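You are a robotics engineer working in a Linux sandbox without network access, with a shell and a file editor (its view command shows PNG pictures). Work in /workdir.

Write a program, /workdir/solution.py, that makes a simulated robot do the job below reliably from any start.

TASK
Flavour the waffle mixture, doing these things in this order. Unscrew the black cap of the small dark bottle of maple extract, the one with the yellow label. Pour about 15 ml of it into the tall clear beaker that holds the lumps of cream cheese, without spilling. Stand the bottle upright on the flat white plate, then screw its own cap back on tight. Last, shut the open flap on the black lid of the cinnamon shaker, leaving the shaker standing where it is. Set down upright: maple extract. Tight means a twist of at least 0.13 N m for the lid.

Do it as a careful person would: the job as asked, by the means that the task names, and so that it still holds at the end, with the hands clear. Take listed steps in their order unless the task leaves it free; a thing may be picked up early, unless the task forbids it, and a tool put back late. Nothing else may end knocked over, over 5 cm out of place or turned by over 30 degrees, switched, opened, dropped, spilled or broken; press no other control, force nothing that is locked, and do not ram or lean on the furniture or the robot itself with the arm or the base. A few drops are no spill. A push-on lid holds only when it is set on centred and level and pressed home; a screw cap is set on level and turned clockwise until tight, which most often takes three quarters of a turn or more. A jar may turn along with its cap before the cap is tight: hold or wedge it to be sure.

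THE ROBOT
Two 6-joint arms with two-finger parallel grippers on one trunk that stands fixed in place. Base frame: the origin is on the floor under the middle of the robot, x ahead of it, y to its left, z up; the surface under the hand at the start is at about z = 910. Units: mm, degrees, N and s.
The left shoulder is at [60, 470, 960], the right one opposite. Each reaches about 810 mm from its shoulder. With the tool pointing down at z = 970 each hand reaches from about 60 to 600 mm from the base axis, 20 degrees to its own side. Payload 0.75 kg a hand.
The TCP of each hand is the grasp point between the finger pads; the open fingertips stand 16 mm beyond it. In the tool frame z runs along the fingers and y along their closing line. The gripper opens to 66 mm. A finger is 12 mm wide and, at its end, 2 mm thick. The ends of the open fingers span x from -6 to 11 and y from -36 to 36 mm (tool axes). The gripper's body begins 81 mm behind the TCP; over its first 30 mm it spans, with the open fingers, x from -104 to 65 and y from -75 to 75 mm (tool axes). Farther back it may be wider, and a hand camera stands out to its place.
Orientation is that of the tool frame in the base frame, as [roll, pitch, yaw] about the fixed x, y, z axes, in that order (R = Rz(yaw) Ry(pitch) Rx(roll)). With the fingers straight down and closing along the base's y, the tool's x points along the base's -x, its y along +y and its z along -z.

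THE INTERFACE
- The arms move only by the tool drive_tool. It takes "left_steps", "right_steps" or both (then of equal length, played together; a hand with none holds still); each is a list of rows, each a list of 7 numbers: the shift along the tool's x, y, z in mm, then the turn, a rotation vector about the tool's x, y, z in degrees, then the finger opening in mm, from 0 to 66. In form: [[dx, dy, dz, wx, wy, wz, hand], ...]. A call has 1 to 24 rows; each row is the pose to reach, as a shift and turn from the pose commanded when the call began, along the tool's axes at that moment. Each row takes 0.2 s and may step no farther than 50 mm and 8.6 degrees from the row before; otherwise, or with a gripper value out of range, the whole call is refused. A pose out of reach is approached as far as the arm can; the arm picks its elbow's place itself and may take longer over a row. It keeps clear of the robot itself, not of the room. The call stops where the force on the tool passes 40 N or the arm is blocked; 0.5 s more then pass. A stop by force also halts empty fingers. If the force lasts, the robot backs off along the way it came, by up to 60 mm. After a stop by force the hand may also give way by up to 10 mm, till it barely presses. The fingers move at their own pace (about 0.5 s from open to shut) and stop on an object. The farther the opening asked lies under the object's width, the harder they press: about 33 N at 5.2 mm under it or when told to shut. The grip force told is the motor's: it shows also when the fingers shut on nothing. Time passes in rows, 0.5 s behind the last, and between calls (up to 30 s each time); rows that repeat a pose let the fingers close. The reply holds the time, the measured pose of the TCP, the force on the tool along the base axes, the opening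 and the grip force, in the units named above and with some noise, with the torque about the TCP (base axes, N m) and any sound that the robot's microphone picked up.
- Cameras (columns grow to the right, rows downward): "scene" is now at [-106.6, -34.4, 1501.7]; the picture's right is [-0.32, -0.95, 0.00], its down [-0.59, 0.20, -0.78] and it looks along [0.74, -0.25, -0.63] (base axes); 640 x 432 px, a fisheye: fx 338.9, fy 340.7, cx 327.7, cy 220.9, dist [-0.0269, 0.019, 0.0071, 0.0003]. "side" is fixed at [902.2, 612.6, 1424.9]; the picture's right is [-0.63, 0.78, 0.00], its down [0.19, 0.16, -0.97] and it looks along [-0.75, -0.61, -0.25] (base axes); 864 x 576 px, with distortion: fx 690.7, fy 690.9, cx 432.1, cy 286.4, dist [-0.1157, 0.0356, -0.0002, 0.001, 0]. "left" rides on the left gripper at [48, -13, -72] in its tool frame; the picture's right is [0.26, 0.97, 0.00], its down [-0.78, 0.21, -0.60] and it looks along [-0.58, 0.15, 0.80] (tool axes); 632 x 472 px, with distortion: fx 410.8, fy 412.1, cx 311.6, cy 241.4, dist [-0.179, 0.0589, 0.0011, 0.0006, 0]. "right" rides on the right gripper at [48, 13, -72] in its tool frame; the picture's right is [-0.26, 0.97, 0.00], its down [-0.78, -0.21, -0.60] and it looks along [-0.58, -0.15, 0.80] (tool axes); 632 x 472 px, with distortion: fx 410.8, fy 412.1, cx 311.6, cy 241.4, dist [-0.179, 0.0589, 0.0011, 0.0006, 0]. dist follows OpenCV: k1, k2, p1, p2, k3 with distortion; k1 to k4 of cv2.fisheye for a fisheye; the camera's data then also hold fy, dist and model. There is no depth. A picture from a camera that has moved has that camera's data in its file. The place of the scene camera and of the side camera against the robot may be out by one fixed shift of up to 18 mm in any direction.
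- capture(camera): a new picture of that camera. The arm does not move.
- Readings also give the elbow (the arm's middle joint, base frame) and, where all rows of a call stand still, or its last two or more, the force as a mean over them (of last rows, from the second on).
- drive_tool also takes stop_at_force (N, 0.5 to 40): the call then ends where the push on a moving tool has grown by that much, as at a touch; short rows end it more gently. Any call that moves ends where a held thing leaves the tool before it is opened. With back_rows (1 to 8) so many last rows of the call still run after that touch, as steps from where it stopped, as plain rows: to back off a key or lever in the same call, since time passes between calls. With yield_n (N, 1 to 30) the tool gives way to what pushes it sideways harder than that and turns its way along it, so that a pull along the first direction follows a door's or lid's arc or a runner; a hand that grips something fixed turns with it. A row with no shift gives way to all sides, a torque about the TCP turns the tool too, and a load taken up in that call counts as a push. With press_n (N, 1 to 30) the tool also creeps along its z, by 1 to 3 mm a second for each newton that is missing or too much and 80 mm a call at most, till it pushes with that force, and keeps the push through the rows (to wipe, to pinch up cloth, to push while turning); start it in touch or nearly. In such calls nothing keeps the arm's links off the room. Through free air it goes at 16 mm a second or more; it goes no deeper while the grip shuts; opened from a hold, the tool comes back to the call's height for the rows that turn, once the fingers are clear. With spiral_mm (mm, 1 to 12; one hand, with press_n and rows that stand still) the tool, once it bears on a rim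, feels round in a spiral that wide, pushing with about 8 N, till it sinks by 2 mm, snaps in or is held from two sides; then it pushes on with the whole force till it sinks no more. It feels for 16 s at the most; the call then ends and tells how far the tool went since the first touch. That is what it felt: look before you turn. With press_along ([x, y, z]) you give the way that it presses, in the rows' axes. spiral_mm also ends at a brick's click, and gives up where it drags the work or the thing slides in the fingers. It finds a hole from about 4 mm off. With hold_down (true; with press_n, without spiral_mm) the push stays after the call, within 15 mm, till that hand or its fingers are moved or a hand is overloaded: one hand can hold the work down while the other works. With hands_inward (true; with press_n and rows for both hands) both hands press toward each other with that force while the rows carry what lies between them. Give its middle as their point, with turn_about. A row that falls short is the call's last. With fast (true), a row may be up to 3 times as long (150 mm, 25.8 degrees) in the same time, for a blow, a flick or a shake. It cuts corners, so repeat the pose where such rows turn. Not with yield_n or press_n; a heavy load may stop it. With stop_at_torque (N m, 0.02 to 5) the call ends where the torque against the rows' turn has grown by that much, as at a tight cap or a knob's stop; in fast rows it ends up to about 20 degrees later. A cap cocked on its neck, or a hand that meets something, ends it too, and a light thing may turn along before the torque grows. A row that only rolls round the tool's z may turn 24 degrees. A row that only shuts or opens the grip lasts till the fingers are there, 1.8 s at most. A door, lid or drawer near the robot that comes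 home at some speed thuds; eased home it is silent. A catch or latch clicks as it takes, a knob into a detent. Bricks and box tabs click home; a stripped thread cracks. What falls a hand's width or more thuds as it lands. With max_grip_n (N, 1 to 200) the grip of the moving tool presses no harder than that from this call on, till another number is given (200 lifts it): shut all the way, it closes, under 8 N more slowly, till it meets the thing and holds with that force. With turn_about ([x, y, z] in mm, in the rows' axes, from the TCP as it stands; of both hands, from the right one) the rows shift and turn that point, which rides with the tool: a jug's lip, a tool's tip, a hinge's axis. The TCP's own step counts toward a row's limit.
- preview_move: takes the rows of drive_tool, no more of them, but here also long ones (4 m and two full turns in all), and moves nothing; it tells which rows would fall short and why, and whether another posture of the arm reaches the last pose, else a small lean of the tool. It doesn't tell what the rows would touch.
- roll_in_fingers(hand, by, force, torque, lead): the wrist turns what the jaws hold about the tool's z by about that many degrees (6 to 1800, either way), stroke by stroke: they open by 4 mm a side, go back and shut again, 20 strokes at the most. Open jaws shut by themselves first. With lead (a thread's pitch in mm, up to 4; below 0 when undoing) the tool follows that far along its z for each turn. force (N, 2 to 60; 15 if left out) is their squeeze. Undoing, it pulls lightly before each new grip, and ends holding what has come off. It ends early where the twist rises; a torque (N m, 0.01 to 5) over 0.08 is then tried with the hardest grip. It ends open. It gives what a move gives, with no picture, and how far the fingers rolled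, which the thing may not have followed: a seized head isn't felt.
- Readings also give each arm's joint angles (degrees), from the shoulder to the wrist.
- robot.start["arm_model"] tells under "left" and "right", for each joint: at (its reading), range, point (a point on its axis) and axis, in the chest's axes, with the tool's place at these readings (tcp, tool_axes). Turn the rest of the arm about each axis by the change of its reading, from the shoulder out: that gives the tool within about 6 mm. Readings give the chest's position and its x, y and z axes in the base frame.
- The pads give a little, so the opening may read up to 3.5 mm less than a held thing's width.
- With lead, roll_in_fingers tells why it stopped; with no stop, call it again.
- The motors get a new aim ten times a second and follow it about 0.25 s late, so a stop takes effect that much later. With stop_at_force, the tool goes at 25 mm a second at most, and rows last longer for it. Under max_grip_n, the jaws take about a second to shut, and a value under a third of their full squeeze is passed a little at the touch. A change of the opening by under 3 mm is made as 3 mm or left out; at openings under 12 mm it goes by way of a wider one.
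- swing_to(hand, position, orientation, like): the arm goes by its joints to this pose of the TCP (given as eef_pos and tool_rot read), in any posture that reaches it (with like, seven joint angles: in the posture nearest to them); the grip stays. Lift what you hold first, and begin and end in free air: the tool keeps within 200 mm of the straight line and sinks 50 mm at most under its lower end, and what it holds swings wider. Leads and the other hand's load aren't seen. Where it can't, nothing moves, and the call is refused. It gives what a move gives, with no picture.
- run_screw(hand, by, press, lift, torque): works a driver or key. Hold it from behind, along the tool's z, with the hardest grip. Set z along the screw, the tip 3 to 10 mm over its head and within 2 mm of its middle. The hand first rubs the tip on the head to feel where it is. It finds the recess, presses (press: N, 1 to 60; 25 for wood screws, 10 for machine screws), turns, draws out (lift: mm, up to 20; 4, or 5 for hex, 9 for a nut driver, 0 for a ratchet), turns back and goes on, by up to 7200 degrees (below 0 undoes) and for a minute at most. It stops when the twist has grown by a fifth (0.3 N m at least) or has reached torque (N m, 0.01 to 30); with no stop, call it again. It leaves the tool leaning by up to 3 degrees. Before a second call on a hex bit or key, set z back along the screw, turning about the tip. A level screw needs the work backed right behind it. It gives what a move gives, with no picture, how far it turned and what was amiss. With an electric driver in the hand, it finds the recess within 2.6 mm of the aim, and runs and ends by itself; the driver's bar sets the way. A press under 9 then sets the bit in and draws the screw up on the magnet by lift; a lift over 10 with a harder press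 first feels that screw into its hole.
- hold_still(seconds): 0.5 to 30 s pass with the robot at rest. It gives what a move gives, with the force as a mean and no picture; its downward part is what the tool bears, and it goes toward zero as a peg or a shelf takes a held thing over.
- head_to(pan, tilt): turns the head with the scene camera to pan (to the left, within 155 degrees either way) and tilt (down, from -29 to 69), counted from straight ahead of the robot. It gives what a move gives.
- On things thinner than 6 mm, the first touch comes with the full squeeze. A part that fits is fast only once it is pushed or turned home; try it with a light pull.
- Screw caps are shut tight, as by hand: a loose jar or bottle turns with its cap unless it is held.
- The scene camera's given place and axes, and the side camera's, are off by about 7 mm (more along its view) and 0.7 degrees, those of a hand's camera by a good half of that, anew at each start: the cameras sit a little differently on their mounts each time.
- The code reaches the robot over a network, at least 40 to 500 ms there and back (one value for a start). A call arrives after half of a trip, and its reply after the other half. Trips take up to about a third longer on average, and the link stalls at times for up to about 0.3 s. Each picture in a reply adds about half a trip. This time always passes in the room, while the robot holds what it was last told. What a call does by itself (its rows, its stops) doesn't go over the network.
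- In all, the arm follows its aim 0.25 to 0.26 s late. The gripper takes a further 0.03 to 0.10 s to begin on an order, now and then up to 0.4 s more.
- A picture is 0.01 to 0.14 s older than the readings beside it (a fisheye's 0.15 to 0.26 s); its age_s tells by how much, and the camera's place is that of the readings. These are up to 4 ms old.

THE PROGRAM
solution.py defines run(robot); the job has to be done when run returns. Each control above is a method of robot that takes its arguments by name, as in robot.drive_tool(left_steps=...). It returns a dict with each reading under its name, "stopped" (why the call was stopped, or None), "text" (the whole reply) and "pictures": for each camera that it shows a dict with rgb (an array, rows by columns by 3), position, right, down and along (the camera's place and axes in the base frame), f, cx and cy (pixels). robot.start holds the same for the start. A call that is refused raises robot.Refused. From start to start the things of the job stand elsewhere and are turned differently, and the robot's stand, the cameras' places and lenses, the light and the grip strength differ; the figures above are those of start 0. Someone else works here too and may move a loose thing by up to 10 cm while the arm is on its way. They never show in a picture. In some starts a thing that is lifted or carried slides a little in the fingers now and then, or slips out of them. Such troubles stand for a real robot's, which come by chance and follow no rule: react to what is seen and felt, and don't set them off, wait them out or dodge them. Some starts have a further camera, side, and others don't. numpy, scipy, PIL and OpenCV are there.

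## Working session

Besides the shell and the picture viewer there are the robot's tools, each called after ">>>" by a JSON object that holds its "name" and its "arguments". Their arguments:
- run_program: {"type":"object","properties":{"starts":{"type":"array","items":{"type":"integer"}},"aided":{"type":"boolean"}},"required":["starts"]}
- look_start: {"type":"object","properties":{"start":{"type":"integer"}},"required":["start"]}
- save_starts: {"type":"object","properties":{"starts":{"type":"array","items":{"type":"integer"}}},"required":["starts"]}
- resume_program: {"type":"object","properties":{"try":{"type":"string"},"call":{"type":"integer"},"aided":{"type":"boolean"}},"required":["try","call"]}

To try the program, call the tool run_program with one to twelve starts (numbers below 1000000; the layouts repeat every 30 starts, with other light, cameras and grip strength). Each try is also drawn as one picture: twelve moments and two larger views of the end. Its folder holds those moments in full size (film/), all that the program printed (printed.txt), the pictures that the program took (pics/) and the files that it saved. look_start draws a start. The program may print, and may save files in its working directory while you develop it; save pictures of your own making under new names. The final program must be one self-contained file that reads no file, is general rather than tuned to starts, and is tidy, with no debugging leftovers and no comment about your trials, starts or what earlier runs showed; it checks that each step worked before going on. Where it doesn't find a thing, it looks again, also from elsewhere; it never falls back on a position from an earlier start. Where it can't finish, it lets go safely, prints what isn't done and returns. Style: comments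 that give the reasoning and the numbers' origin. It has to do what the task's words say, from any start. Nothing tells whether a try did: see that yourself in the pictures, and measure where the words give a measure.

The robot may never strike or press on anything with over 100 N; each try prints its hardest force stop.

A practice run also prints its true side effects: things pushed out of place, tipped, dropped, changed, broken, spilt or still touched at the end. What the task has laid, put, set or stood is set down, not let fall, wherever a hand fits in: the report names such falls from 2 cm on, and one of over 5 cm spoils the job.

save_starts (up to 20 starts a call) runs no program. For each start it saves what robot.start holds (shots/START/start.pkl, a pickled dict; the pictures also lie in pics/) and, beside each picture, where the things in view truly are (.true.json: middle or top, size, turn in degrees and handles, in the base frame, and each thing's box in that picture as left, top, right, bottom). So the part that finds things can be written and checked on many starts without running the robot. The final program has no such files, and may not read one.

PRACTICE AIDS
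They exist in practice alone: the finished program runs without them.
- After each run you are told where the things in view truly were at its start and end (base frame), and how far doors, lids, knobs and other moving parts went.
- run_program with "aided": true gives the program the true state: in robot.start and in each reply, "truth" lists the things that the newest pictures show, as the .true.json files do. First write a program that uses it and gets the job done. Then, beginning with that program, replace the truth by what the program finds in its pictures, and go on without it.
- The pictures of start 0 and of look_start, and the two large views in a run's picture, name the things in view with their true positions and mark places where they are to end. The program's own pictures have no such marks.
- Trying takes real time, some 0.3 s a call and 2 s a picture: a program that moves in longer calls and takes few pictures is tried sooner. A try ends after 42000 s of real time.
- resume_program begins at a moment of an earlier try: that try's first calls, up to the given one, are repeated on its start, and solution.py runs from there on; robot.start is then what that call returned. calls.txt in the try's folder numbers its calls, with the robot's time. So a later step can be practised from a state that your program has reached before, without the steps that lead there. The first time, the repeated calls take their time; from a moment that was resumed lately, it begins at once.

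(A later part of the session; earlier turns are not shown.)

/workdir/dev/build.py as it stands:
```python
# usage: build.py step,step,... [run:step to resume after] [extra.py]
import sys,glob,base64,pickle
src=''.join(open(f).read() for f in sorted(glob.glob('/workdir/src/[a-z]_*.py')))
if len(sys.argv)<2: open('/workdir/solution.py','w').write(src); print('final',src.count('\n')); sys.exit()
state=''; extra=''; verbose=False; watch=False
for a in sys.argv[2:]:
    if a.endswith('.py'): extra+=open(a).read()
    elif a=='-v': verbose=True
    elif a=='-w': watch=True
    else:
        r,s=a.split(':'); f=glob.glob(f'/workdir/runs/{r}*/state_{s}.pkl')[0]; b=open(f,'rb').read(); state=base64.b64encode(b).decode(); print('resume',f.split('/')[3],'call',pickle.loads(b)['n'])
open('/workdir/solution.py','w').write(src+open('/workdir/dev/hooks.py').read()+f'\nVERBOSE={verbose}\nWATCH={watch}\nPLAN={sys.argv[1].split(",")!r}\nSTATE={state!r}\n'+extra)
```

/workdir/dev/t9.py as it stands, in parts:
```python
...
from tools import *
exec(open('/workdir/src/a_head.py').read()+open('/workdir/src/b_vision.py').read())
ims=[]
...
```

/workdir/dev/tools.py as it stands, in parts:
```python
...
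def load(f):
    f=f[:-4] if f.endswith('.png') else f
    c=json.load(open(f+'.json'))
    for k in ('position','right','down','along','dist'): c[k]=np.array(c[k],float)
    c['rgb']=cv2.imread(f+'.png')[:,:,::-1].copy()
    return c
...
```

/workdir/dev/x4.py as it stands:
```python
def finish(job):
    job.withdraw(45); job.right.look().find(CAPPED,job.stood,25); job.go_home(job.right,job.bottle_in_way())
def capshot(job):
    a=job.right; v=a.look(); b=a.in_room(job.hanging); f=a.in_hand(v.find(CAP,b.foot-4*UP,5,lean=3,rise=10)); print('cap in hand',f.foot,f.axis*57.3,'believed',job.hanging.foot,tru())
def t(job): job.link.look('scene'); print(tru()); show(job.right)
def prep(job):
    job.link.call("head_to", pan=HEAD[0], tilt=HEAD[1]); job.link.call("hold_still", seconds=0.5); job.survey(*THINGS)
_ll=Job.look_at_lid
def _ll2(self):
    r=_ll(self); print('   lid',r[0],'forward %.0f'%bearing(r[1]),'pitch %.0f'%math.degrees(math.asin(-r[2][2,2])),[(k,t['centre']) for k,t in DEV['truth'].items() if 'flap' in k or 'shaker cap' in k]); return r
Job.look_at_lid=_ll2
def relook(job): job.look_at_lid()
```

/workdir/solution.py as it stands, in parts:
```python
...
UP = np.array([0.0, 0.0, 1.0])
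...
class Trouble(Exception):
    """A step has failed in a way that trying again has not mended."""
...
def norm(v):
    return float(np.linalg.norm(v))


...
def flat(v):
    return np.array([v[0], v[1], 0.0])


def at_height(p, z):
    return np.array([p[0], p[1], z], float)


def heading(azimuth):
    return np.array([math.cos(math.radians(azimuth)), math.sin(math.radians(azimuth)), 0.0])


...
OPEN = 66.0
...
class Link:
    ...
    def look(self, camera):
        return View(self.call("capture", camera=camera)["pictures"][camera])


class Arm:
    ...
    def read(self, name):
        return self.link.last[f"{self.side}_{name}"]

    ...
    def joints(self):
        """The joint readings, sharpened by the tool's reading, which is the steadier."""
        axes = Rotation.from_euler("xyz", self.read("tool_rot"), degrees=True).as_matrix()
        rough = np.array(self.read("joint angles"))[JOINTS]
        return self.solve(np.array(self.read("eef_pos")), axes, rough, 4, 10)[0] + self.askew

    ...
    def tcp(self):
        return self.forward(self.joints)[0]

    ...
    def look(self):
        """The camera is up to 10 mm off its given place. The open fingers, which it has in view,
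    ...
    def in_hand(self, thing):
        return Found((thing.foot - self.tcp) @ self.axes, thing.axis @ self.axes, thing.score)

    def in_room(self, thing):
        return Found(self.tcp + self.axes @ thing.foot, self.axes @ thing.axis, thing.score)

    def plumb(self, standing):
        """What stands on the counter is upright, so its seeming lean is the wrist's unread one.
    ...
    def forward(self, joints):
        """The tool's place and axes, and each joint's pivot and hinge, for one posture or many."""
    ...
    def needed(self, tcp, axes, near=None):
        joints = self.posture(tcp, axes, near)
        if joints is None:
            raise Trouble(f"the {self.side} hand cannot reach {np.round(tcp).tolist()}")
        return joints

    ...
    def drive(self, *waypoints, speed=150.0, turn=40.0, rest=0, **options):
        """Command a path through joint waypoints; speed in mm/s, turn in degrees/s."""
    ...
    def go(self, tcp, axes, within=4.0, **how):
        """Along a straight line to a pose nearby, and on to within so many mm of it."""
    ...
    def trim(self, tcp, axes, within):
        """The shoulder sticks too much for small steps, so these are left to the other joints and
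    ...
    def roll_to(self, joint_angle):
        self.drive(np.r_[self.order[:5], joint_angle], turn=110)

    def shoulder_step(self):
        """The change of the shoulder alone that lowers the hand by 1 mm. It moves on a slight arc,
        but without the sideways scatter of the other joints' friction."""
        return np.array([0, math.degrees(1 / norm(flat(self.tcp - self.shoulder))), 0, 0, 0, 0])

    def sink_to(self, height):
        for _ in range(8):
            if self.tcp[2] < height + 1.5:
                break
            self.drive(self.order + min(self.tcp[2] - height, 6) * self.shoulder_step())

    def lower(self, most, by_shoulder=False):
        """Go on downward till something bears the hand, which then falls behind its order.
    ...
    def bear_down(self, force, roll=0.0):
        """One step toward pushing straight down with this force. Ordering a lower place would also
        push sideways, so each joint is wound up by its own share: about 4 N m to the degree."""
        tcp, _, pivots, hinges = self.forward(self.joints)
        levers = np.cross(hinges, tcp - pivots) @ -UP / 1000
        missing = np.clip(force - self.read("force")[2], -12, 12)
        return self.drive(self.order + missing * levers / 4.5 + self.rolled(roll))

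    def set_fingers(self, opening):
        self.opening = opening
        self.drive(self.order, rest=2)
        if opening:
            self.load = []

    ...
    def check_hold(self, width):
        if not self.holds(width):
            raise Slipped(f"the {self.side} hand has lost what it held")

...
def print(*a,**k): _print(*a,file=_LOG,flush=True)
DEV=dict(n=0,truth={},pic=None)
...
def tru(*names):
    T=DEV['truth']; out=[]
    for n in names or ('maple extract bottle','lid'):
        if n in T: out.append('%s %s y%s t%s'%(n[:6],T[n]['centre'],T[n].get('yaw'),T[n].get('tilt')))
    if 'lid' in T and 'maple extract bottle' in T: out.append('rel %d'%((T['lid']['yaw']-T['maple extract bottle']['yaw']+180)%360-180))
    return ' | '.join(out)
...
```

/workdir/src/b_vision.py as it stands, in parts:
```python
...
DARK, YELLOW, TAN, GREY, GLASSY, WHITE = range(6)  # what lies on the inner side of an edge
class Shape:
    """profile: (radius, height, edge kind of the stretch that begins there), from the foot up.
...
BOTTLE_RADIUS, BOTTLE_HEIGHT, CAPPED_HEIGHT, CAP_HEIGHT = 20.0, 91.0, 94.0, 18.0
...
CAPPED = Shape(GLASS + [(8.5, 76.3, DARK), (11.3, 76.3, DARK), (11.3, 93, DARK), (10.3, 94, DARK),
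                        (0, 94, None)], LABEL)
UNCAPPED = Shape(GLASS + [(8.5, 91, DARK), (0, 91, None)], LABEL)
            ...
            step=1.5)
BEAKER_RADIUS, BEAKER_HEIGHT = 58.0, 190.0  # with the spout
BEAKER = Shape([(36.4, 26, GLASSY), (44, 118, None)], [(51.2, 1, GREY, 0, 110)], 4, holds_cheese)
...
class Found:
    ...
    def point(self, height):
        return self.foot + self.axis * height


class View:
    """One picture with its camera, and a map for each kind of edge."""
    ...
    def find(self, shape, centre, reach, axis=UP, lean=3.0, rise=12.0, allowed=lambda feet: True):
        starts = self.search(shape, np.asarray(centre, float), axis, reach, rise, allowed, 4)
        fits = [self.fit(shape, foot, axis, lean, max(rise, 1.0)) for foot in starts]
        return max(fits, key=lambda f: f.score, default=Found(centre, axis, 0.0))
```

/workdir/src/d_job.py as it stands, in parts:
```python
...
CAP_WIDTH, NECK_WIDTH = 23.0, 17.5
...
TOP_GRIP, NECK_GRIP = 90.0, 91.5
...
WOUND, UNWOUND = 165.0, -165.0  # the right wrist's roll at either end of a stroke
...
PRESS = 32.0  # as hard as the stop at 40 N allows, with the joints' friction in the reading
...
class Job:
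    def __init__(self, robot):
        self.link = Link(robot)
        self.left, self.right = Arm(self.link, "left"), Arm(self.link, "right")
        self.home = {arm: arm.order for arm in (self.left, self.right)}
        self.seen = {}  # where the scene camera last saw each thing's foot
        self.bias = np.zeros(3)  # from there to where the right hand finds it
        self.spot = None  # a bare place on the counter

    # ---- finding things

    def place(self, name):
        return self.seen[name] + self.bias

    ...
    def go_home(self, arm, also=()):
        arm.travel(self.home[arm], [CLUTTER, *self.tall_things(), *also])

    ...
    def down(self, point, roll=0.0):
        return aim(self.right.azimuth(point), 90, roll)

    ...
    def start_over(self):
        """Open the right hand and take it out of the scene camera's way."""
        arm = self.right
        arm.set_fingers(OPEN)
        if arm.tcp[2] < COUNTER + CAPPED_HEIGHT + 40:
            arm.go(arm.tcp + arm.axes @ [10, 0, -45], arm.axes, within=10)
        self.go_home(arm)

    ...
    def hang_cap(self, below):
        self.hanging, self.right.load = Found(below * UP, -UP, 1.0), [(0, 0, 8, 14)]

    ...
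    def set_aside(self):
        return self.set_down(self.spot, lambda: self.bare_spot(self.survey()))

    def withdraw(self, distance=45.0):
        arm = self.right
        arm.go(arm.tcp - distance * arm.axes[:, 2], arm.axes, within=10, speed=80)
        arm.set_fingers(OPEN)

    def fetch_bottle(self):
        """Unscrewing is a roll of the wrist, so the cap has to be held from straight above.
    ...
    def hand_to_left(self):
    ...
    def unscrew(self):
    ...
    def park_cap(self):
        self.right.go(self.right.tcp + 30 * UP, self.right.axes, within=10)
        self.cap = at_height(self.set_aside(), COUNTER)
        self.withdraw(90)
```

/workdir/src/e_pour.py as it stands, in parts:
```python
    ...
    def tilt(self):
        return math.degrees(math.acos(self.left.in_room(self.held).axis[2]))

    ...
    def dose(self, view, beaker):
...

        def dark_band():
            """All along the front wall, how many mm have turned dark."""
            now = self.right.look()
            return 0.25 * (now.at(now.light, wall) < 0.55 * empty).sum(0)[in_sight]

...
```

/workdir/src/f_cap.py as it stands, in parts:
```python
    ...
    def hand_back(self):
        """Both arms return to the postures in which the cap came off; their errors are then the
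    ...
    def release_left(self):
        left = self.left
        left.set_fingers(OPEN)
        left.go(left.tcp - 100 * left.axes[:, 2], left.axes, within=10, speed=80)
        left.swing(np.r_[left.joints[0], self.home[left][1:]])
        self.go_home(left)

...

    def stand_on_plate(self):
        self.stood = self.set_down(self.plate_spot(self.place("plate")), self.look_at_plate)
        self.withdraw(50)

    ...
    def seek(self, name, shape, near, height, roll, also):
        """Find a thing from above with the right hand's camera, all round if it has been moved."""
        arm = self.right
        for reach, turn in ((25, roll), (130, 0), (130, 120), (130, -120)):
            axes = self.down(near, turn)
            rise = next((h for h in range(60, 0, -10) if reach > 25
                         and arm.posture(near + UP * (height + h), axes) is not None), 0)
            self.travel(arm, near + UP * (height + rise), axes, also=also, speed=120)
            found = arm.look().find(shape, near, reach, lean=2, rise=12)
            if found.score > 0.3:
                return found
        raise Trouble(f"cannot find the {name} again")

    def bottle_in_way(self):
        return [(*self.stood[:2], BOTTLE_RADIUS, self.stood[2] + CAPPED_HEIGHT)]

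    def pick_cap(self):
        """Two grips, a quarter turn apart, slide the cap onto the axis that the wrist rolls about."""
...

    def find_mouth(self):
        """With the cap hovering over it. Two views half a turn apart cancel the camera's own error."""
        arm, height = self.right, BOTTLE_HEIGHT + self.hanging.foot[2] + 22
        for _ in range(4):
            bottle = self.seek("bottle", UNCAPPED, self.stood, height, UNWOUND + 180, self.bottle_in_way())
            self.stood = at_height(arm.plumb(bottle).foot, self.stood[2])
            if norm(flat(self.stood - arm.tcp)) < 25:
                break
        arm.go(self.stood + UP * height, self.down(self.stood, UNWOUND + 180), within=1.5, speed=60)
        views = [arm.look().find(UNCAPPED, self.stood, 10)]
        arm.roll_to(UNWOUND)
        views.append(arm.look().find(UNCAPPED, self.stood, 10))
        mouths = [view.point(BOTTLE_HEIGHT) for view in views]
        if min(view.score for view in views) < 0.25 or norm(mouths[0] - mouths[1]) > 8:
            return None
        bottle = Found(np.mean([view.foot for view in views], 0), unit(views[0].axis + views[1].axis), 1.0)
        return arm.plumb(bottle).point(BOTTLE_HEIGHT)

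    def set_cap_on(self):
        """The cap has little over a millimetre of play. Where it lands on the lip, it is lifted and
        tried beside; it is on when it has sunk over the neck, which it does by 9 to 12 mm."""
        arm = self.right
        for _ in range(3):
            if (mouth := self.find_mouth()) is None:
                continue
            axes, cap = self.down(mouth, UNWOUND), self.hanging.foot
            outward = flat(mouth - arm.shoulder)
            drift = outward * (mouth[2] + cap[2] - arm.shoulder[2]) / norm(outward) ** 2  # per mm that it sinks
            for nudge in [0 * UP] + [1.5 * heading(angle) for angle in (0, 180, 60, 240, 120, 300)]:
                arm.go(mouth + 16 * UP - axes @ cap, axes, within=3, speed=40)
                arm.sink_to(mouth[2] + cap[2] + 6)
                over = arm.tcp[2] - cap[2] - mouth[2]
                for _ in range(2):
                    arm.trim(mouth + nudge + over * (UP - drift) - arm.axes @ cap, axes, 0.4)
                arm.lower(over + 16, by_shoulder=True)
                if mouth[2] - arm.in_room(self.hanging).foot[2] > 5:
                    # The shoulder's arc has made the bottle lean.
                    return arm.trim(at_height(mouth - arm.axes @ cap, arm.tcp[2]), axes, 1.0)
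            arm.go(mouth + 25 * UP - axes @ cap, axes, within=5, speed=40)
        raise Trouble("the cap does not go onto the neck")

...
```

```bash
cd /workdir; python3 - <<'E'
s=open('src/f_cap.py').read()
old=s[s.index("    def find_mouth"):]
new='''    def find_mouth(self):
        """With the cap hovering over it, and the wrist rolled as it will be to set the cap on, since
        the hand sags toward its heavy side. Also notes whether the cap has slid in the fingers."""
        arm, height = self.right, BOTTLE_HEIGHT + CAP_HEIGHT + 25
        for _ in range(5):
            bottle = self.seek("bottle", UNCAPPED, self.stood, height, UNWOUND, self.bottle_in_way())
            lean, bottle = norm(bottle.axis[:2]), arm.plumb(bottle)
            self.stood = at_height(bottle.foot, self.stood[2])
            if norm(flat(bottle.foot - arm.tcp)) < 5 and lean < 0.03:
                break
        arm.check_hold(CAP_WIDTH)
        cap = arm.in_room(self.hanging)
        cap = arm.in_hand(arm.look().find(CAP_TOP, cap.foot - 4 * UP, 3, cap.axis, lean=2, rise=10))
        if cap.score > 0.3:  # the line of sight is surer than the distance, so it is cut with the axis
            sight = cap.point(CAP_HEIGHT) - arm.eye
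            self.hang_cap(arm.eye[2] - sight[2] * (arm.eye[:2] @ sight[:2]) / (sight[:2] @ sight[:2]) + CAP_HEIGHT)
        return bottle.point(BOTTLE_HEIGHT)

    def set_cap_on(self):
        """The cap has little over a millimetre of play. Where it lands on the lip, it is lifted and
        tried beside; it is on when it has sunk over the neck, which it does by 9 to 12 mm."""
        arm = self.right
        for start in (0, 45, 90, 135):
            mouth = self.find_mouth()
            axes, depth = self.down(mouth, UNWOUND), self.hanging.foot[2]
            for nudge in [0 * UP] + [1.6 * heading(start + angle) for angle in (0, 180, 90, 270)]:
                landing = arm.needed(mouth + nudge + depth * UP, axes)

                def on_arc(height):
                    """The pose from which the shoulder alone brings the cap to its landing."""
                    return arm.forward(landing - height * arm.shoulder_step())[:2]

                arm.go(*on_arc(16), within=3, speed=40)
                arm.sink_to(mouth[2] + depth + 6)
                over = max(arm.tcp[2] - depth - mouth[2], 4)
                arm.trim(*on_arc(over), 0.6)
                arm.lower(over + 16, by_shoulder=True)
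                if mouth[2] + depth - arm.tcp[2] > 5:
                    return arm.trim(at_height(mouth, arm.tcp[2]), axes, 1.5)
            arm.go(*on_arc(25), within=5, speed=40)
        raise Trouble("the cap does not go onto the neck")

    def screw_stroke(self, force):
        """Turn clockwise while pressing down, then let go. Tells whether the twist was 0.11 N m or
        more over 160 degrees; a cap that still runs on its thread takes 0.05 at most."""
        arm = self.right
        resting, twists, tight = arm.order, [], False
        for _ in range(3):
            arm.bear_down(force)
        while arm.order[5] < WOUND - 1 and not tight:
            if arm.bear_down(force, min(40, WOUND - arm.order[5])):
                twists.append(arm.read("wrist_torque")[2])
            tight = len(twists) > 3 and np.mean(twists[-4:]) > 0.11
        arm.drive(np.r_[resting[:5], arm.joints[5]], speed=40)
        arm.set_fingers(OPEN)
        return tight

    def screw_tight(self):
        """The left hand seldom reaches the plate. Pressed onto it with 30 N, the bottle slips only
        at about 0.2 N m, so a cap that takes it along is tight. The first stroke is a light one."""
        arm = self.right
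        self.screw_stroke(12)
        for _ in range(4):
            arm.roll_to(UNWOUND)
            for _ in range(3):
                bottle = self.see_capped()
                if norm(bottle.point(TOP_GRIP) - arm.tcp) < 2 and arm.axes[2, 2] < -0.9995:
                    break
                arm.go(bottle.point(TOP_GRIP), self.down(bottle.foot, UNWOUND), within=1.5, speed=40)
            arm.set_fingers(0)
            if self.screw_stroke(PRESS):
                return
        raise Trouble("the cap does not tighten")

    def see_capped(self):
        bottle = self.right.look().find(CAPPED, self.stood, 25)
        if bottle.score < 0.2:
            raise Trouble("the capped bottle does not stand where it should")
        bottle = self.right.plumb(bottle)
        self.stood = bottle.foot
        return bottle

    def cap_bottle(self):
        self.pick_cap()
        self.set_cap_on()
        self.screw_tight()
        self.withdraw(45)
        self.see_capped()
        self.go_home(self.right, self.bottle_in_way())
'''
s=s.replace(old,new)
s=s.replace("if found.score > 0.3:\n                return found","if found.score > 0.2:\n                return found")
open('src/f_cap.py','w').write(s)
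s=open('src/b_vision.py').read()
s=s.replace("BEAKER_RADIUS, BEAKER_HEIGHT =","CAP_TOP = Shape([], [(10.8, CAP_HEIGHT, DARK, 0, 180)], 1.5)  # darker than the cap's wall and the fingers\nBEAKER_RADIUS, BEAKER_HEIGHT =")
open('src/b_vision.py','w').write(s)
s=open('src/d_job.py').read()
s=s.replace('''        self.spot = None  # a bare place on the counter
''','''        self.spot = None  # a bare place on the counter
        self.hanging = self.held = None  # the load of the right and of the left hand, in its tool's axes
        self.cap = self.stood = None  # where the cap and the open bottle were set down
        # As the cap came off: both arms' joints, the right TCP over the bottle's foot, and the left load.
        self.station = self.grip_height = self.held_at_first = None
''')
s=s.replace('''        self.withdraw(90)
''','''        self.withdraw(90)

    def open_bottle(self):
        self.fetch_bottle()
        self.hand_to_left()
        self.unscrew()
        self.park_cap()
''')
open('src/d_job.py','w').write(s)
s=open('src/f_cap.py').read()
s=s.replace('''    def stand_on_plate(self):
''','''    def stand_on_plate(self):
        self.hand_back()
''')
open('src/f_cap.py','w').write(s)
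open('src/h_run.py','w').write('''
    # ---- giving up

    def let_go(self):
        """Set down on the bare spot whatever is held, and take both hands clear."""
        left, right = self.left, self.right
        if left.joints[4] < 0 and self.held_at_first is None:  # at the station, with the cap still on
            right.set_fingers(0)
            self.release_left()
        for last_load in (False, True):
            if right.load and right.gap > NECK_WIDTH / 2:
                self.set_aside()
            self.start_over()
            if last_load or not left.load or left.gap < NECK_WIDTH / 2:
                break
            self.hand_back()
        self.go_home(left)


def run(robot):
    job = Job(robot)
    steps = [("unscrew the cap", job.open_bottle), ("pour 15 ml into the beaker", job.pour),
             ("stand the bottle on the plate", job.stand_on_plate), ("screw the cap on tight", job.cap_bottle),
             ("shut the shaker's flap", job.shut_flap)]
    for number, (name, step) in enumerate(steps):
        try:
            step()
        except (Trouble, robot.Refused) as trouble:
            print(f"Not done: {name}: {trouble}.")
            if step == job.pour:  # the bottle is best put away and shut all the same
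                continue
            for name, _ in steps[number + 1:]:
                print(f"Not done: {name}.")
            try:
                job.let_go()
            except (Trouble, robot.Refused) as trouble:
                print(f"The hands stay as they are, rather than drop anything: {trouble}.")
            return
''')
s=open('dev/x4.py').read()
s=s.replace("job.withdraw(45); job.right.look().find(CAPPED,job.stood,25); job.go_home","job.withdraw(45); job.see_capped(); job.go_home")
s+='''
_hc=Job.hang_cap
def _hc2(self,b): _hc(self,b); print('   hang_cap %.1f'%b)
Job.hang_cap=_hc2
_hb=Job.hand_back
def _hb2(self): _hb(self); print('   handed back',DEV['n'],DEV['t'],self.right.tcp,tru())
Job.hand_back=_hb2
_tip=Job.tip
def _tip2(self,d): t=_time.time(); _tip(self,d); print('   tip',DEV['n'],'t',DEV['t'],'tilt %.1f'%self.tilt(),'real %d'%(_time.time()-t),tru('maple extract bottle'))
Job.tip=_tip2
'''
open('dev/x4.py','w').write(s)
s=open('src/e_pour.py').read()
print(s.count('dark_band'))
E
cat >> dev/x4.py <<'E'
_at=View.at
def _at2(self,im,P):
    r=_at(self,im,P)
    if P.shape==(96,131,3):
        if 'empty' not in DEV or DEV['empty'][0] is not P: DEV['empty']=(P,r)
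        else:
            e=DEV['empty'][1]; b=.25*(r<.55*e).sum(0)[np.isfinite(e).all(0)]; print('      band',DEV['n'],np.percentile(b,[10,25,50,75]),'mean %.1f'%b.mean(),'seen %.2f'%np.isfinite(e).all(0).mean())
    return r
View.at=_at2
E
python3 dev/build.py fetch_bottle,hand_to_left,unscrew,park_cap,pour,stand_on_plate,pick_cap,set_cap_on,screw_tight,finish,shut_flap dev/x4.py; python3 -m pyflakes solution.py 2>&1 | head
```

```text
6
python3.13: No module named pyflakes
```

>>> {"name": "run_program", "arguments": {"starts": [5], "aided": true}}

```text
start 5: the program ran to its end; ended at 456 s after 259 calls; force stops 0; side effects: none; picture: runs/033_start5/film.png
truly, at the start (base frame, mm): maple extract bottle middle [349.0, -127.0, 955.0], turned -50.0 degrees; mixing beaker middle [424.0, 46.0, 1005.0], turned -7.0 degrees; side plate middle [327.0, -289.0, 920.0], turned -146.0 degrees; cinnamon shaker flap middle [379.0, 180.0, 1055.0], turned to 88.0 degrees (shut 0.0, open 110.0); tongs middle [514.0, -431.0, 925.0], turned -90.0 degrees; cinnamon shaker cap middle [380.0, 180.0, 1029.0], turned -90.0 degrees; cereal bowl middle [564.0, 377.0, 962.0], turned -90.0 degrees; cinnamon shaker middle [380.0, 180.0, 972.0], turned -90.0 degrees; lid middle [349.0, -127.0, 995.0], turned -50.0 degrees; stick blender middle [575.0, -341.0, 940.0], turned -90.0 degrees; blender button middle [575.0, -232.0, 969.0], slid to -0.0 (shut 0.0, open 3.0)
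truly, at the end (base frame, mm): maple extract bottle middle [320.0, -291.0, 962.0], turned 151.0 degrees; mixing beaker middle [424.0, 46.0, 1005.0], turned -7.0 degrees; side plate middle [327.0, -289.0, 920.0], turned -146.0 degrees; cinnamon shaker flap middle [366.0, 180.0, 1041.0], turned to -0.0 degrees (shut 0.0, open 110.0); lid middle [320.0, -291.0, 1002.0], turned -59.0 degrees; tongs middle [514.0, -431.0, 925.0], turned -90.0 degrees; cinnamon shaker cap middle [380.0, 180.0, 1029.0], turned -90.0 degrees; cereal bowl middle [564.0, 377.0, 962.0], turned -90.0 degrees; cinnamon shaker middle [380.0, 180.0, 972.0], turned -90.0 degrees; stick blender middle [575.0, -341.0, 940.0], turned -90.0 degrees; blender button middle [575.0, -232.0, 969.0], slid to -0.0 (shut 0.0, open 3.0)
truly, parts that move: cinnamon shaker flap turns from 0 (shut) to 110 (open) degrees: 88 at the start, -0 to 88 on the way, -0 at the end; blender button slides from 0 (shut) to 3 (open) mm: -0 at the start, -0 to -0 on the way, -0 at the end; left gadget drawer slides from 0 (shut) to 360 (open) mm: 0 at the start, 0 to 0 on the way, 0 at the end; cutlery drawer slides from 0 (shut) to 360 (open) mm: 0 at the start, 0 to 0 on the way, 0 at the end; right gadget drawer slides from 0 (shut) to 360 (open) mm: 0 at the start, 0 to 0 on the way, 0 at the end
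```

```bash
cd /workdir; cat runs/033_start5/log.txt | cut -c1-175
```

```text
   find (7, 'right') CAPPED 0.52 [ 357.1 -127.9  911.5] d [ 21.4 -10.1   1.5] lean [-2.2  0.4]
   find (10, 'right') CAPPED 0.45 [ 342.6 -121.7  912.3] d [-0.1  3.2  2.6] lean [-0.8 -0.2]
   find (13, 'right') CAPPED 0.50 [ 338.2 -123.7  911.8] d [ 0.  -0.9 -0.4] lean [0.1 0.1]
   fingers 0 14 right [ 339.3 -122.5  999.2] q [51.3 17.4 78.2 -0.1 84.2 44.3] lead [-0.  -0.2  0.6  0.7 -0.5 -0.3] gap 21.6 F [2.1, 1.6, 8.4] T -0.05
== fetch_bottle call 17 t 36.7 real 57 maple  [121.0, -37.0, 1037.0] y-139.0 t1 | lid [121.0, -38.0, 1077.0] y-139.0 t1 | rel 0
   find (20, 'left') LABELLED 0.91 [123.8 -35.6 993.1] d [12.9  0.6 -1.9] lean [-0.1  0.4]
   find (22, 'left') LABELLED 0.81 [122.3 -34.  992.7] d [-1.5  1.6 -0.5] lean [ 0.5 -1.3]
   find (26, 'left') LABELLED 0.74 [122.7 -34.5 992.5] d [ 0.4 -0.5 -0.1] lean [ 0.5 -1.5]
   fingers 0 30 left [ 122.8  -35.3 1021.9] q [ 81.9   9.  128.2  -3.6 -45.8   2.9] lead [-0.2 -2.   0.1 -0.1 -0.2  0.2] gap 35.6 F [1.8, -13.7, -0.7] T -0.2
== hand_to_left call 30 t 62.4 real 62 maple  [120.0, -33.0, 1037.0] y-139.0 t2 | lid [120.0, -35.0, 1077.0] y-139.0 t2 | rel 0
   find (31, 'right') CAPPED 0.32 [113.2 -35.3 996.2] d [ 2.9 -2.8  7.5] lean [-2.3  2.1]
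   fingers 38 32 right [ 110.4  -34.3 1082. ] q [ 83.5  16.1  64.3  -0.3  98.9 165.2] lead [-0.1 -0.7 -0.2  0.7  0.2 -0.1] gap 37.6 F [0.5, 2.5, 3.7] T -0.02
   fingers 0 34 right [ 109.1  -31.3 1087. ] q [ 84.8  18.9  59.2  -2.6 103.5 166.1] lead [ 0.1 -0.3 -0.5  0.6  0.3  0.1] gap 21.6 F [-0.7, -13.8, -1.5] T 0.06
   find (35, 'right') CAPPED 0.34 [110.6 -31.6 995.4] d [-2.5  3.7  5.2] lean [-0.7 -0.3]
   hang_cap 16.0
   find (39, 'left') LABELLED 0.59 [121.7 -28.6 988.9] d [-0.4  4.3 -2.1] lean [ 0.5 -3.5]
== unscrew call 39 t 79.9 real 37 maple  [120.0, -31.0, 1036.0] y-141.0 t2 | lid [117.0, -32.0, 1103.0] y-167.0 t5 | rel -26
   lower 57 True [ 407.1 -624.5  955.2] by [  0.4   1.  -26.3] 
   fingers 35 58 right [ 407.3 -623.3  927. ] q [-24.1   8.6 105.2   0.6  65.8  -0.1] lead [ 0.1  0.3  0.4 -0.4 -0.3  0. ] gap 35.4 F [2.7, -2.1, 6.9] T -0.05
   fingers 66 60 right [ 405.8 -625.7 1017. ] q [-24.4   4.   93.4   0.4  82.3  -0.1] lead [ 0.1 -1.5 -0.4 -0.3  0.1  0.2] gap 66.0 F [1.8, -0.5, -7.7] T 0.02
== park_cap call 60 t 116.7 real 66 maple  [121.0, -30.0, 1040.0] y-141.0 t1 | lid [413.0, -632.0, 919.0] y-77.0 t0 | rel 64
   find (69, 'right') BEAKER 0.85 [411.8  50.9 905.6] d [ 2.4  5.1 -4.4] lean [ 0.5 -1.3]
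   find (69, 'right') LABELLED 0.59 [ 451.4  137.4 1152.7] d [-4.8  8.  -1.7] lean [ -1.7 -40.7]
   find (71, 'right') BEAKER 0.85 [410.2  52.2 905.7] d [-1.6  1.4  0.1] lean [ 0.7 -1.1]
   find (71, 'right') LABELLED 0.58 [ 453.1  123.1 1112.9] d [-9.7  6.1 -2.7] lean [ -2.3 -40.8]
   find (73, 'right') BEAKER 0.84 [410.3  52.1 905.5] d [ 0.2 -0.2 -0.2] lean [ 0.7 -1.1]
   find (73, 'right') LABELLED 0.56 [ 460.7  126.3 1116.5] d [-8.3  6.  -3. ] lean [ -3.  -40.5]
   find (76, 'right') BEAKER 0.90 [412.1  51.6 906.7] d [ 1.8 -0.5  1.2] lean [ 0.7 -0.8]
   tip 77 t 157.6 tilt 61.6 real 5 maple  [462.0, 88.0, 1150.0] y-112.0 t62 | rel 35
      band 78 [0. 0. 0. 0.] mean 0.0 seen 1.00
   tip 79 t 160.2 tilt 64.2 real 9 maple  [461.0, 88.0, 1149.0] y-112.0 t65 | rel 35
      band 80 [0. 0. 0. 0.] mean 0.0 seen 1.00
   tip 81 t 162.7 tilt 66.7 real 11 maple  [461.0, 88.0, 1148.0] y-112.0 t68 | rel 35
      band 82 [0. 0. 0. 0.] mean 0.0 seen 1.00
   tip 83 t 165.2 tilt 69.4 real 10 maple  [461.0, 89.0, 1147.0] y-110.0 t70 | rel 33
      band 84 [0. 0. 0. 0.] mean 0.0 seen 1.00
   tip 85 t 167.7 tilt 71.5 real 10 maple  [460.0, 88.0, 1147.0] y-109.0 t72 | rel 32
      band 86 [0. 0. 0. 0.] mean 0.0 seen 1.00
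   tip 87 t 170.4 tilt 74.3 real 11 maple  [460.0, 88.0, 1146.0] y-107.0 t75 | rel 30
      band 88 [0. 0. 0. 0.] mean 0.0 seen 1.00
   tip 89 t 172.9 tilt 76.5 real 25 maple  [460.0, 89.0, 1145.0] y-105.0 t77 | rel 28
      band 90 [0. 0. 0. 0.] mean 0.0 seen 1.00
   tip 91 t 175.4 tilt 79.4 real 22 maple  [460.0, 89.0, 1145.0] y-99.0 t80 | rel 22
      band 92 [0. 0. 0. 0.] mean 0.1 seen 1.00
   tip 93 t 178.0 tilt 81.7 real 35 maple  [459.0, 88.0, 1144.0] y-92.0 t83 | rel 15
      band 94 [0.  0.  0.  1.9] mean 0.9 seen 1.00
   tip 95 t 180.6 tilt 83.4 real 71 maple  [459.0, 88.0, 1144.0] y-85.0 t84 | rel 8
      band 96 [0.  0.  2.2 5.9] mean 3.3 seen 1.00
   tip 97 t 183.1 tilt 84.6 real 63 maple  [459.0, 88.0, 1143.0] y-78.0 t86 | rel 1
      band 98 [0.  1.6 3.5 5.8] mean 3.7 seen 1.00
   tip 99 t 185.7 tilt 85.9 real 70 maple  [459.0, 89.0, 1143.0] y-69.0 t87 | rel -8
      band 100 [5.2 6.  7.  8. ] mean 6.8 seen 1.00
   tip 101 t 188.2 tilt 87.0 real 65 maple  [459.0, 89.0, 1142.0] y-60.0 t88 | rel -17
      band 105 [4.8 6.8 7.2 8.2] mean 7.2 seen 1.00
== pour call 105 t 193.9 real 739 maple  [472.0, 93.0, 1183.0] y-102.0 t31 | lid [413.0, -632.0, 919.0] y-77.0 t0 | rel 25
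   find (110, 'left') LABELLED 0.56 [ 122.4  -25.4 1094.4] d [ 0.1  3.2 -0.8] lean [ 0.7 -4.7]
   fingers 0 119 right [ 107.6  -35.2 1089. ] q [  85.    18.1   60.    -2.7  103.6 -164.1] lead [-0.3 -2.1 -0.1  0.5 -0.2 -0.4] gap 16.5 F [-0.8, -1.7, -2.9] T 0.02
   fingers 66 120 left [ 120.2  -40.7 1021.7] q [ 82.6   9.2 126.9  -2.6 -43.6   1.1] lead [-0.  -0.4 -0.5 -0.1 -0.1  0.3] gap 65.8 F [0.7, -0.3, -1.4] T 0.03
   handed back 123 238.1 [ 108.1  -35.4 1091.6] maple  [119.0, -35.0, 1037.0] y-139.0 t5 | lid [413.0, -632.0, 919.0] y-77.0 t0 | rel 62
   find (127, 'right') PLATE_RIM 0.76 [ 316.2 -283.9  914.5] d [-3.9 -4.5  4.5] lean [0. 0.]
   lower 138 True [ 317.9 -283.7 1036.7] by [  0.4  -1.2 -20.6] 
   fingers 30 139 right [ 318.3 -284.9 1016.3] q [ 35.6  -7.6 107.    0.1  79.9   0.1] lead [-0.1 -0.   0.4  0.4  0.  -0.1] gap 30.4 F [-4.2, -3.0, -3.2] T -0.03
   fingers 66 141 right [ 317.5 -284.8 1070. ] q [35.7 -8.8 98.1 -0.  89.5  0.5] lead [-0.3 -1.3  0.2  0.5 -0.3 -0.5] gap 66.0 F [2.9, 0.9, -6.2] T 0.04
== stand_on_plate call 141 t 268.2 real 327 maple  [325.0, -294.0, 962.0] y8.0 t0 | lid [413.0, -632.0, 919.0] y-77.0 t0 | rel -85
   find (143, 'right') CAP 0.79 [ 409.  -622.7  911.2] d [1.3 0.8 1.2] lean [ 0.1 -0.1]
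   find (146, 'right') CAP 0.75 [ 409.1 -623.6  911.9] d [ 0.1 -0.9  0.7] lean [0.1 0. ]
   fingers 0 149 right [ 410.5 -622.   930.1] q [-23.9   8.9 104.2   1.   66.8  -0.3] lead [ 0.1  0.3 -0.5 -0.5 -0.   0.2] gap 21.3 F [-5.5, 3.4, -0.1] T -0.01
   fingers 33 150 right [ 410.7 -622.5  930.1] q [-23.9   9.  104.1   0.9  66.8  -0.2] lead [ 0.1  0.3 -0.4 -0.4 -0.   0.1] gap 33.4 F [-0.7, -1.4, 2.3] T -0.01
   fingers 0 152 right [ 410.7 -622.2  930.3] q [-23.9   9.1 103.9   0.8  67.  -90.2] lead [ 0.1  0.2 -0.2 -0.3 -0.3  0.1] gap 21.8 F [-12.1, 5.0, -0.7] T 0.03
   hang_cap 18.4
== pick_cap call 154 t 291.5 real 28 maple  [325.0, -294.0, 962.0] y8.0 t0 | lid [414.0, -629.0, 988.0] y-75.0 t0 | rel -83
   find (156, 'right') UNCAPPED 0.33 [ 316.3 -290.   917.4] d [-1.1 -4.6 -7.2] lean [0.7 0.2]
   find (157, 'right') CAP_TOP 0.38 [ 324.9 -285.  1045.6] d [2.6 0.2 6. ] lean [-1.6  0.3]
   hang_cap 20.3
   lower 168 True [ 319.6 -289.5 1034.4] by [ 2.2  2.6 -8.3] 
   lower 181 True [ 321.1 -289.5 1034.9] by [ 2.1  2.2 -9. ] 
   lower 201 True [ 318.6 -290.  1036.3] by [  4.9   2.3 -21.4] 
== set_cap_on call 202 t 352.5 real 92 maple  [326.0, -295.0, 962.0] y7.0 t1 | lid [326.0, -294.0, 1005.0] y57.0 t1 | rel 50
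   bear 203 12 F [10.5, 6.2, 15.2] T -0.04 [ 321.  -288.7 1014.7] q6 -165 lean [-3.  -2.2] 
   bear 204 12 F [8.2, 5.6, 13.7] T -0.1 [ 320.7 -288.8 1014.7] q6 -165 lean [-3.1 -2.3] 
   bear 205 12 F [6.2, 3.5, 9.4] T -0.01 [ 320.5 -288.9 1014.7] q6 -165 lean [-3.1 -2.2] 
   bear 206 12 F [4.1, 3.7, 10.4] T 0.1 [ 318.9 -287.5 1014.7] q6 -126 lean [-3.4 -1.8] 
   bear 207 12 F [0.8, 2.2, 8.6] T 0.05 [ 318.1 -287.3 1014.4] q6 -86 lean [-3.5 -1.8] 
   bear 208 12 F [2.3, 1.4, 10.5] T 0.01 [ 317.9 -288.1 1014.1] q6 -46 lean [-3.5 -2.1] 
   bear 209 12 F [1.0, 1.3, 11.8] T 0.05 [ 317.8 -288.5 1013.4] q6 -6 lean [-3.6 -2.1] 
   bear 210 12 F [2.5, 2.1, 11.5] T 0.03 [ 317.2 -288.1 1013.2] q6 34 lean [-3.8 -2.1] 
   bear 211 12 F [1.8, 2.8, 11.1] T 0.04 [ 317.2 -287.9 1012.3] q6 74 lean [-3.9 -2.2] 
   bear 212 12 F [4.6, 4.7, 14.6] T 0.08 [ 317.  -287.9 1011.9] q6 114 lean [-4.  -2.1] 
   bear 213 12 F [-2.6, 0.6, 3.1] T 0.05 [ 316.4 -287.9 1011.6] q6 154 lean [-4.1 -2.1] 
   bear 214 12 F [2.8, 4.3, 17.2] T 0.13 [ 316.  -288.  1011.2] q6 165 lean [-4.3 -2.1] 
   fingers 66 216 right [ 316.9 -289.3 1011.6] q [ 34.9  -4.6 104.9   0.3  84.4 165. ] lead [-0.2 -0.1  0.1  0.3  0.1 -0.3] gap 66.0 F [-3.5, -2.5, -1.1] T -0.06
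   find (218, 'right') CAPPED 0.52 [ 313.5 -288.1  917.7] d [-7.1  0.8 -6.9] lean [0.7 0.3]
   find (220, 'right') CAPPED 0.48 [ 317.  -286.5  918.1] d [-0.1 -0.   0.6] lean [-0.  0.]
   find (222, 'right') CAPPED 0.50 [ 316.9 -286.2  917.5] d [-0.1  0.3 -0.6] lean [ 0.1 -0.2]
   fingers 0 223 right [ 316.9 -287.2 1009. ] q [  35.6   -7.5  108.3   -0.2   78.9 -165.1] lead [ 0.  -1.2 -0.5  0.4  0.4  0. ] gap 21.8 F [2.4, 2.7, -0.2] T 0.01
   bear 224 32.0 F [3.5, 1.0, 1.0] T 0.03 [ 316.2 -287.7 1009.1] q6 -165 lean [ 0.  -0.2] 
   bear 225 32.0 F [9.4, 7.8, 19.6] T -0.01 [ 315.2 -288.4 1008.3] q6 -165 lean [ 0.  -0.2] 
   bear 226 32.0 F [6.7, 2.7, 26.6] T 0.04 [ 315.  -288.6 1008.2] q6 -165 lean [ 0.  -0.2] 
   bear 227 32.0 F [1.3, 0.0, 28.1] T 0.17 [ 312.9 -290.  1006.8] q6 -126 lean [-0.5 -0.6] 
   bear 228 32.0 F [1.1, 2.1, 30.1] T 0.21 [ 311.4 -289.7 1004.8] q6 -86 lean [-0.8 -0.6] 
   bear 229 32.0 F [-1.7, 0.1, 28.0] T 0.21 [ 311.1 -290.5 1004.3] q6 -46 lean [-0.8 -0.9] 
   bear 230 32.0 F [3.0, 1.7, 35.8] T 0.17 [ 310.8 -290.9 1003.7] q6 -6 lean [-0.9 -0.9] 
   fingers 66 232 right [ 315.8 -287.5 1011.2] q [ 35.6  -7.7 108.1  -0.2  79.5  -5.7] lead [-0.1 -1.  -0.3  0.4 -0.2 -0.2] gap 65.8 F [0.1, 0.6, -4.9] T -0.02
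== screw_tight call 232 t 405.6 real 92 maple  [320.0, -291.0, 962.0] y151.0 t0 | lid [320.0, -291.0, 1002.0] y-59.0 t0 | rel 150
   fingers 66 234 right [ 314.1 -288.5 1057.7] q [ 35.7  -8.9 100.5  -0.2  88.4  -5.8] lead [ 0.1 -1.1 -0.8  0.4  0.3 -0.1] gap 65.8 F [1.0, 0.6, -8.1] T 0.0
   find (235, 'right') CAPPED 0.44 [ 319.5 -285.2  917.2] d [ 2.   2.  -0.3] lean [-1.1 -0.5]
== finish call 236 t 413.0 real 9 maple  [320.0, -291.0, 962.0] y151.0 t0 | lid [320.0, -291.0, 1002.0] y-59.0 t0 | rel 150
   find (239, 'left') LID 1.00 [ 378.4  180.7 1037.7] d [ 8.3  5.8 -3.3] lean [-0.2 -0. ]
   find (241, 'left') LID 0.99 [ 379.1  178.8 1039.4] d [ 0.8 -1.9  1.6] lean [-0.1 -0.1]
   lid [ 379.1  178.8 1039.4] forward -174 pitch 55 [('cinnamon shaker flap', [379.0, 180.0, 1055.0]), ('cinnamon shaker cap', [380.0, 180.0, 1029.0])]
   fingers 0 242 left [ 374.   188.2 1103.3] q [ 41.4  -9.8  99.6   1.4  55.3 163. ] lead [-0.  -1.6  0.4 -0.1 -0.7 -0.3] gap 0.0 F [8.0, -7.9, 4.5] T 0.01
   lower 254 True [ 353.2  185.3 1072.6] by [ -1.9   0.9 -13.4] 
   bear 255 10 F [5.0, -6.7, 15.5] T 0.01 [ 350.4  186.3 1058.2] q6 167 lean [ 24.1 -22.9] 
    > 256 heard: click
   bear 256 18 F [7.2, -6.7, 17.4] T -0.01 [ 349.9  186.9 1056.3] q6 167 lean [ 24.  -22.6] 
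   fingers 66 258 left [ 354.6  184.3 1111.9] q [ 44.5 -11.9 100.1  -0.9  56.9 166. ] lead [ 0.  -0.2 -0.7  0.3 -0.1 -0.1] gap 66.0 F [2.0, 0.0, 1.5] T -0.04
== shut_flap call 259 t 455.7 real 60 maple  [320.0, -291.0, 962.0] y151.0 t0 | lid [320.0, -291.0, 1002.0] y-59.0 t0 | rel 150
```

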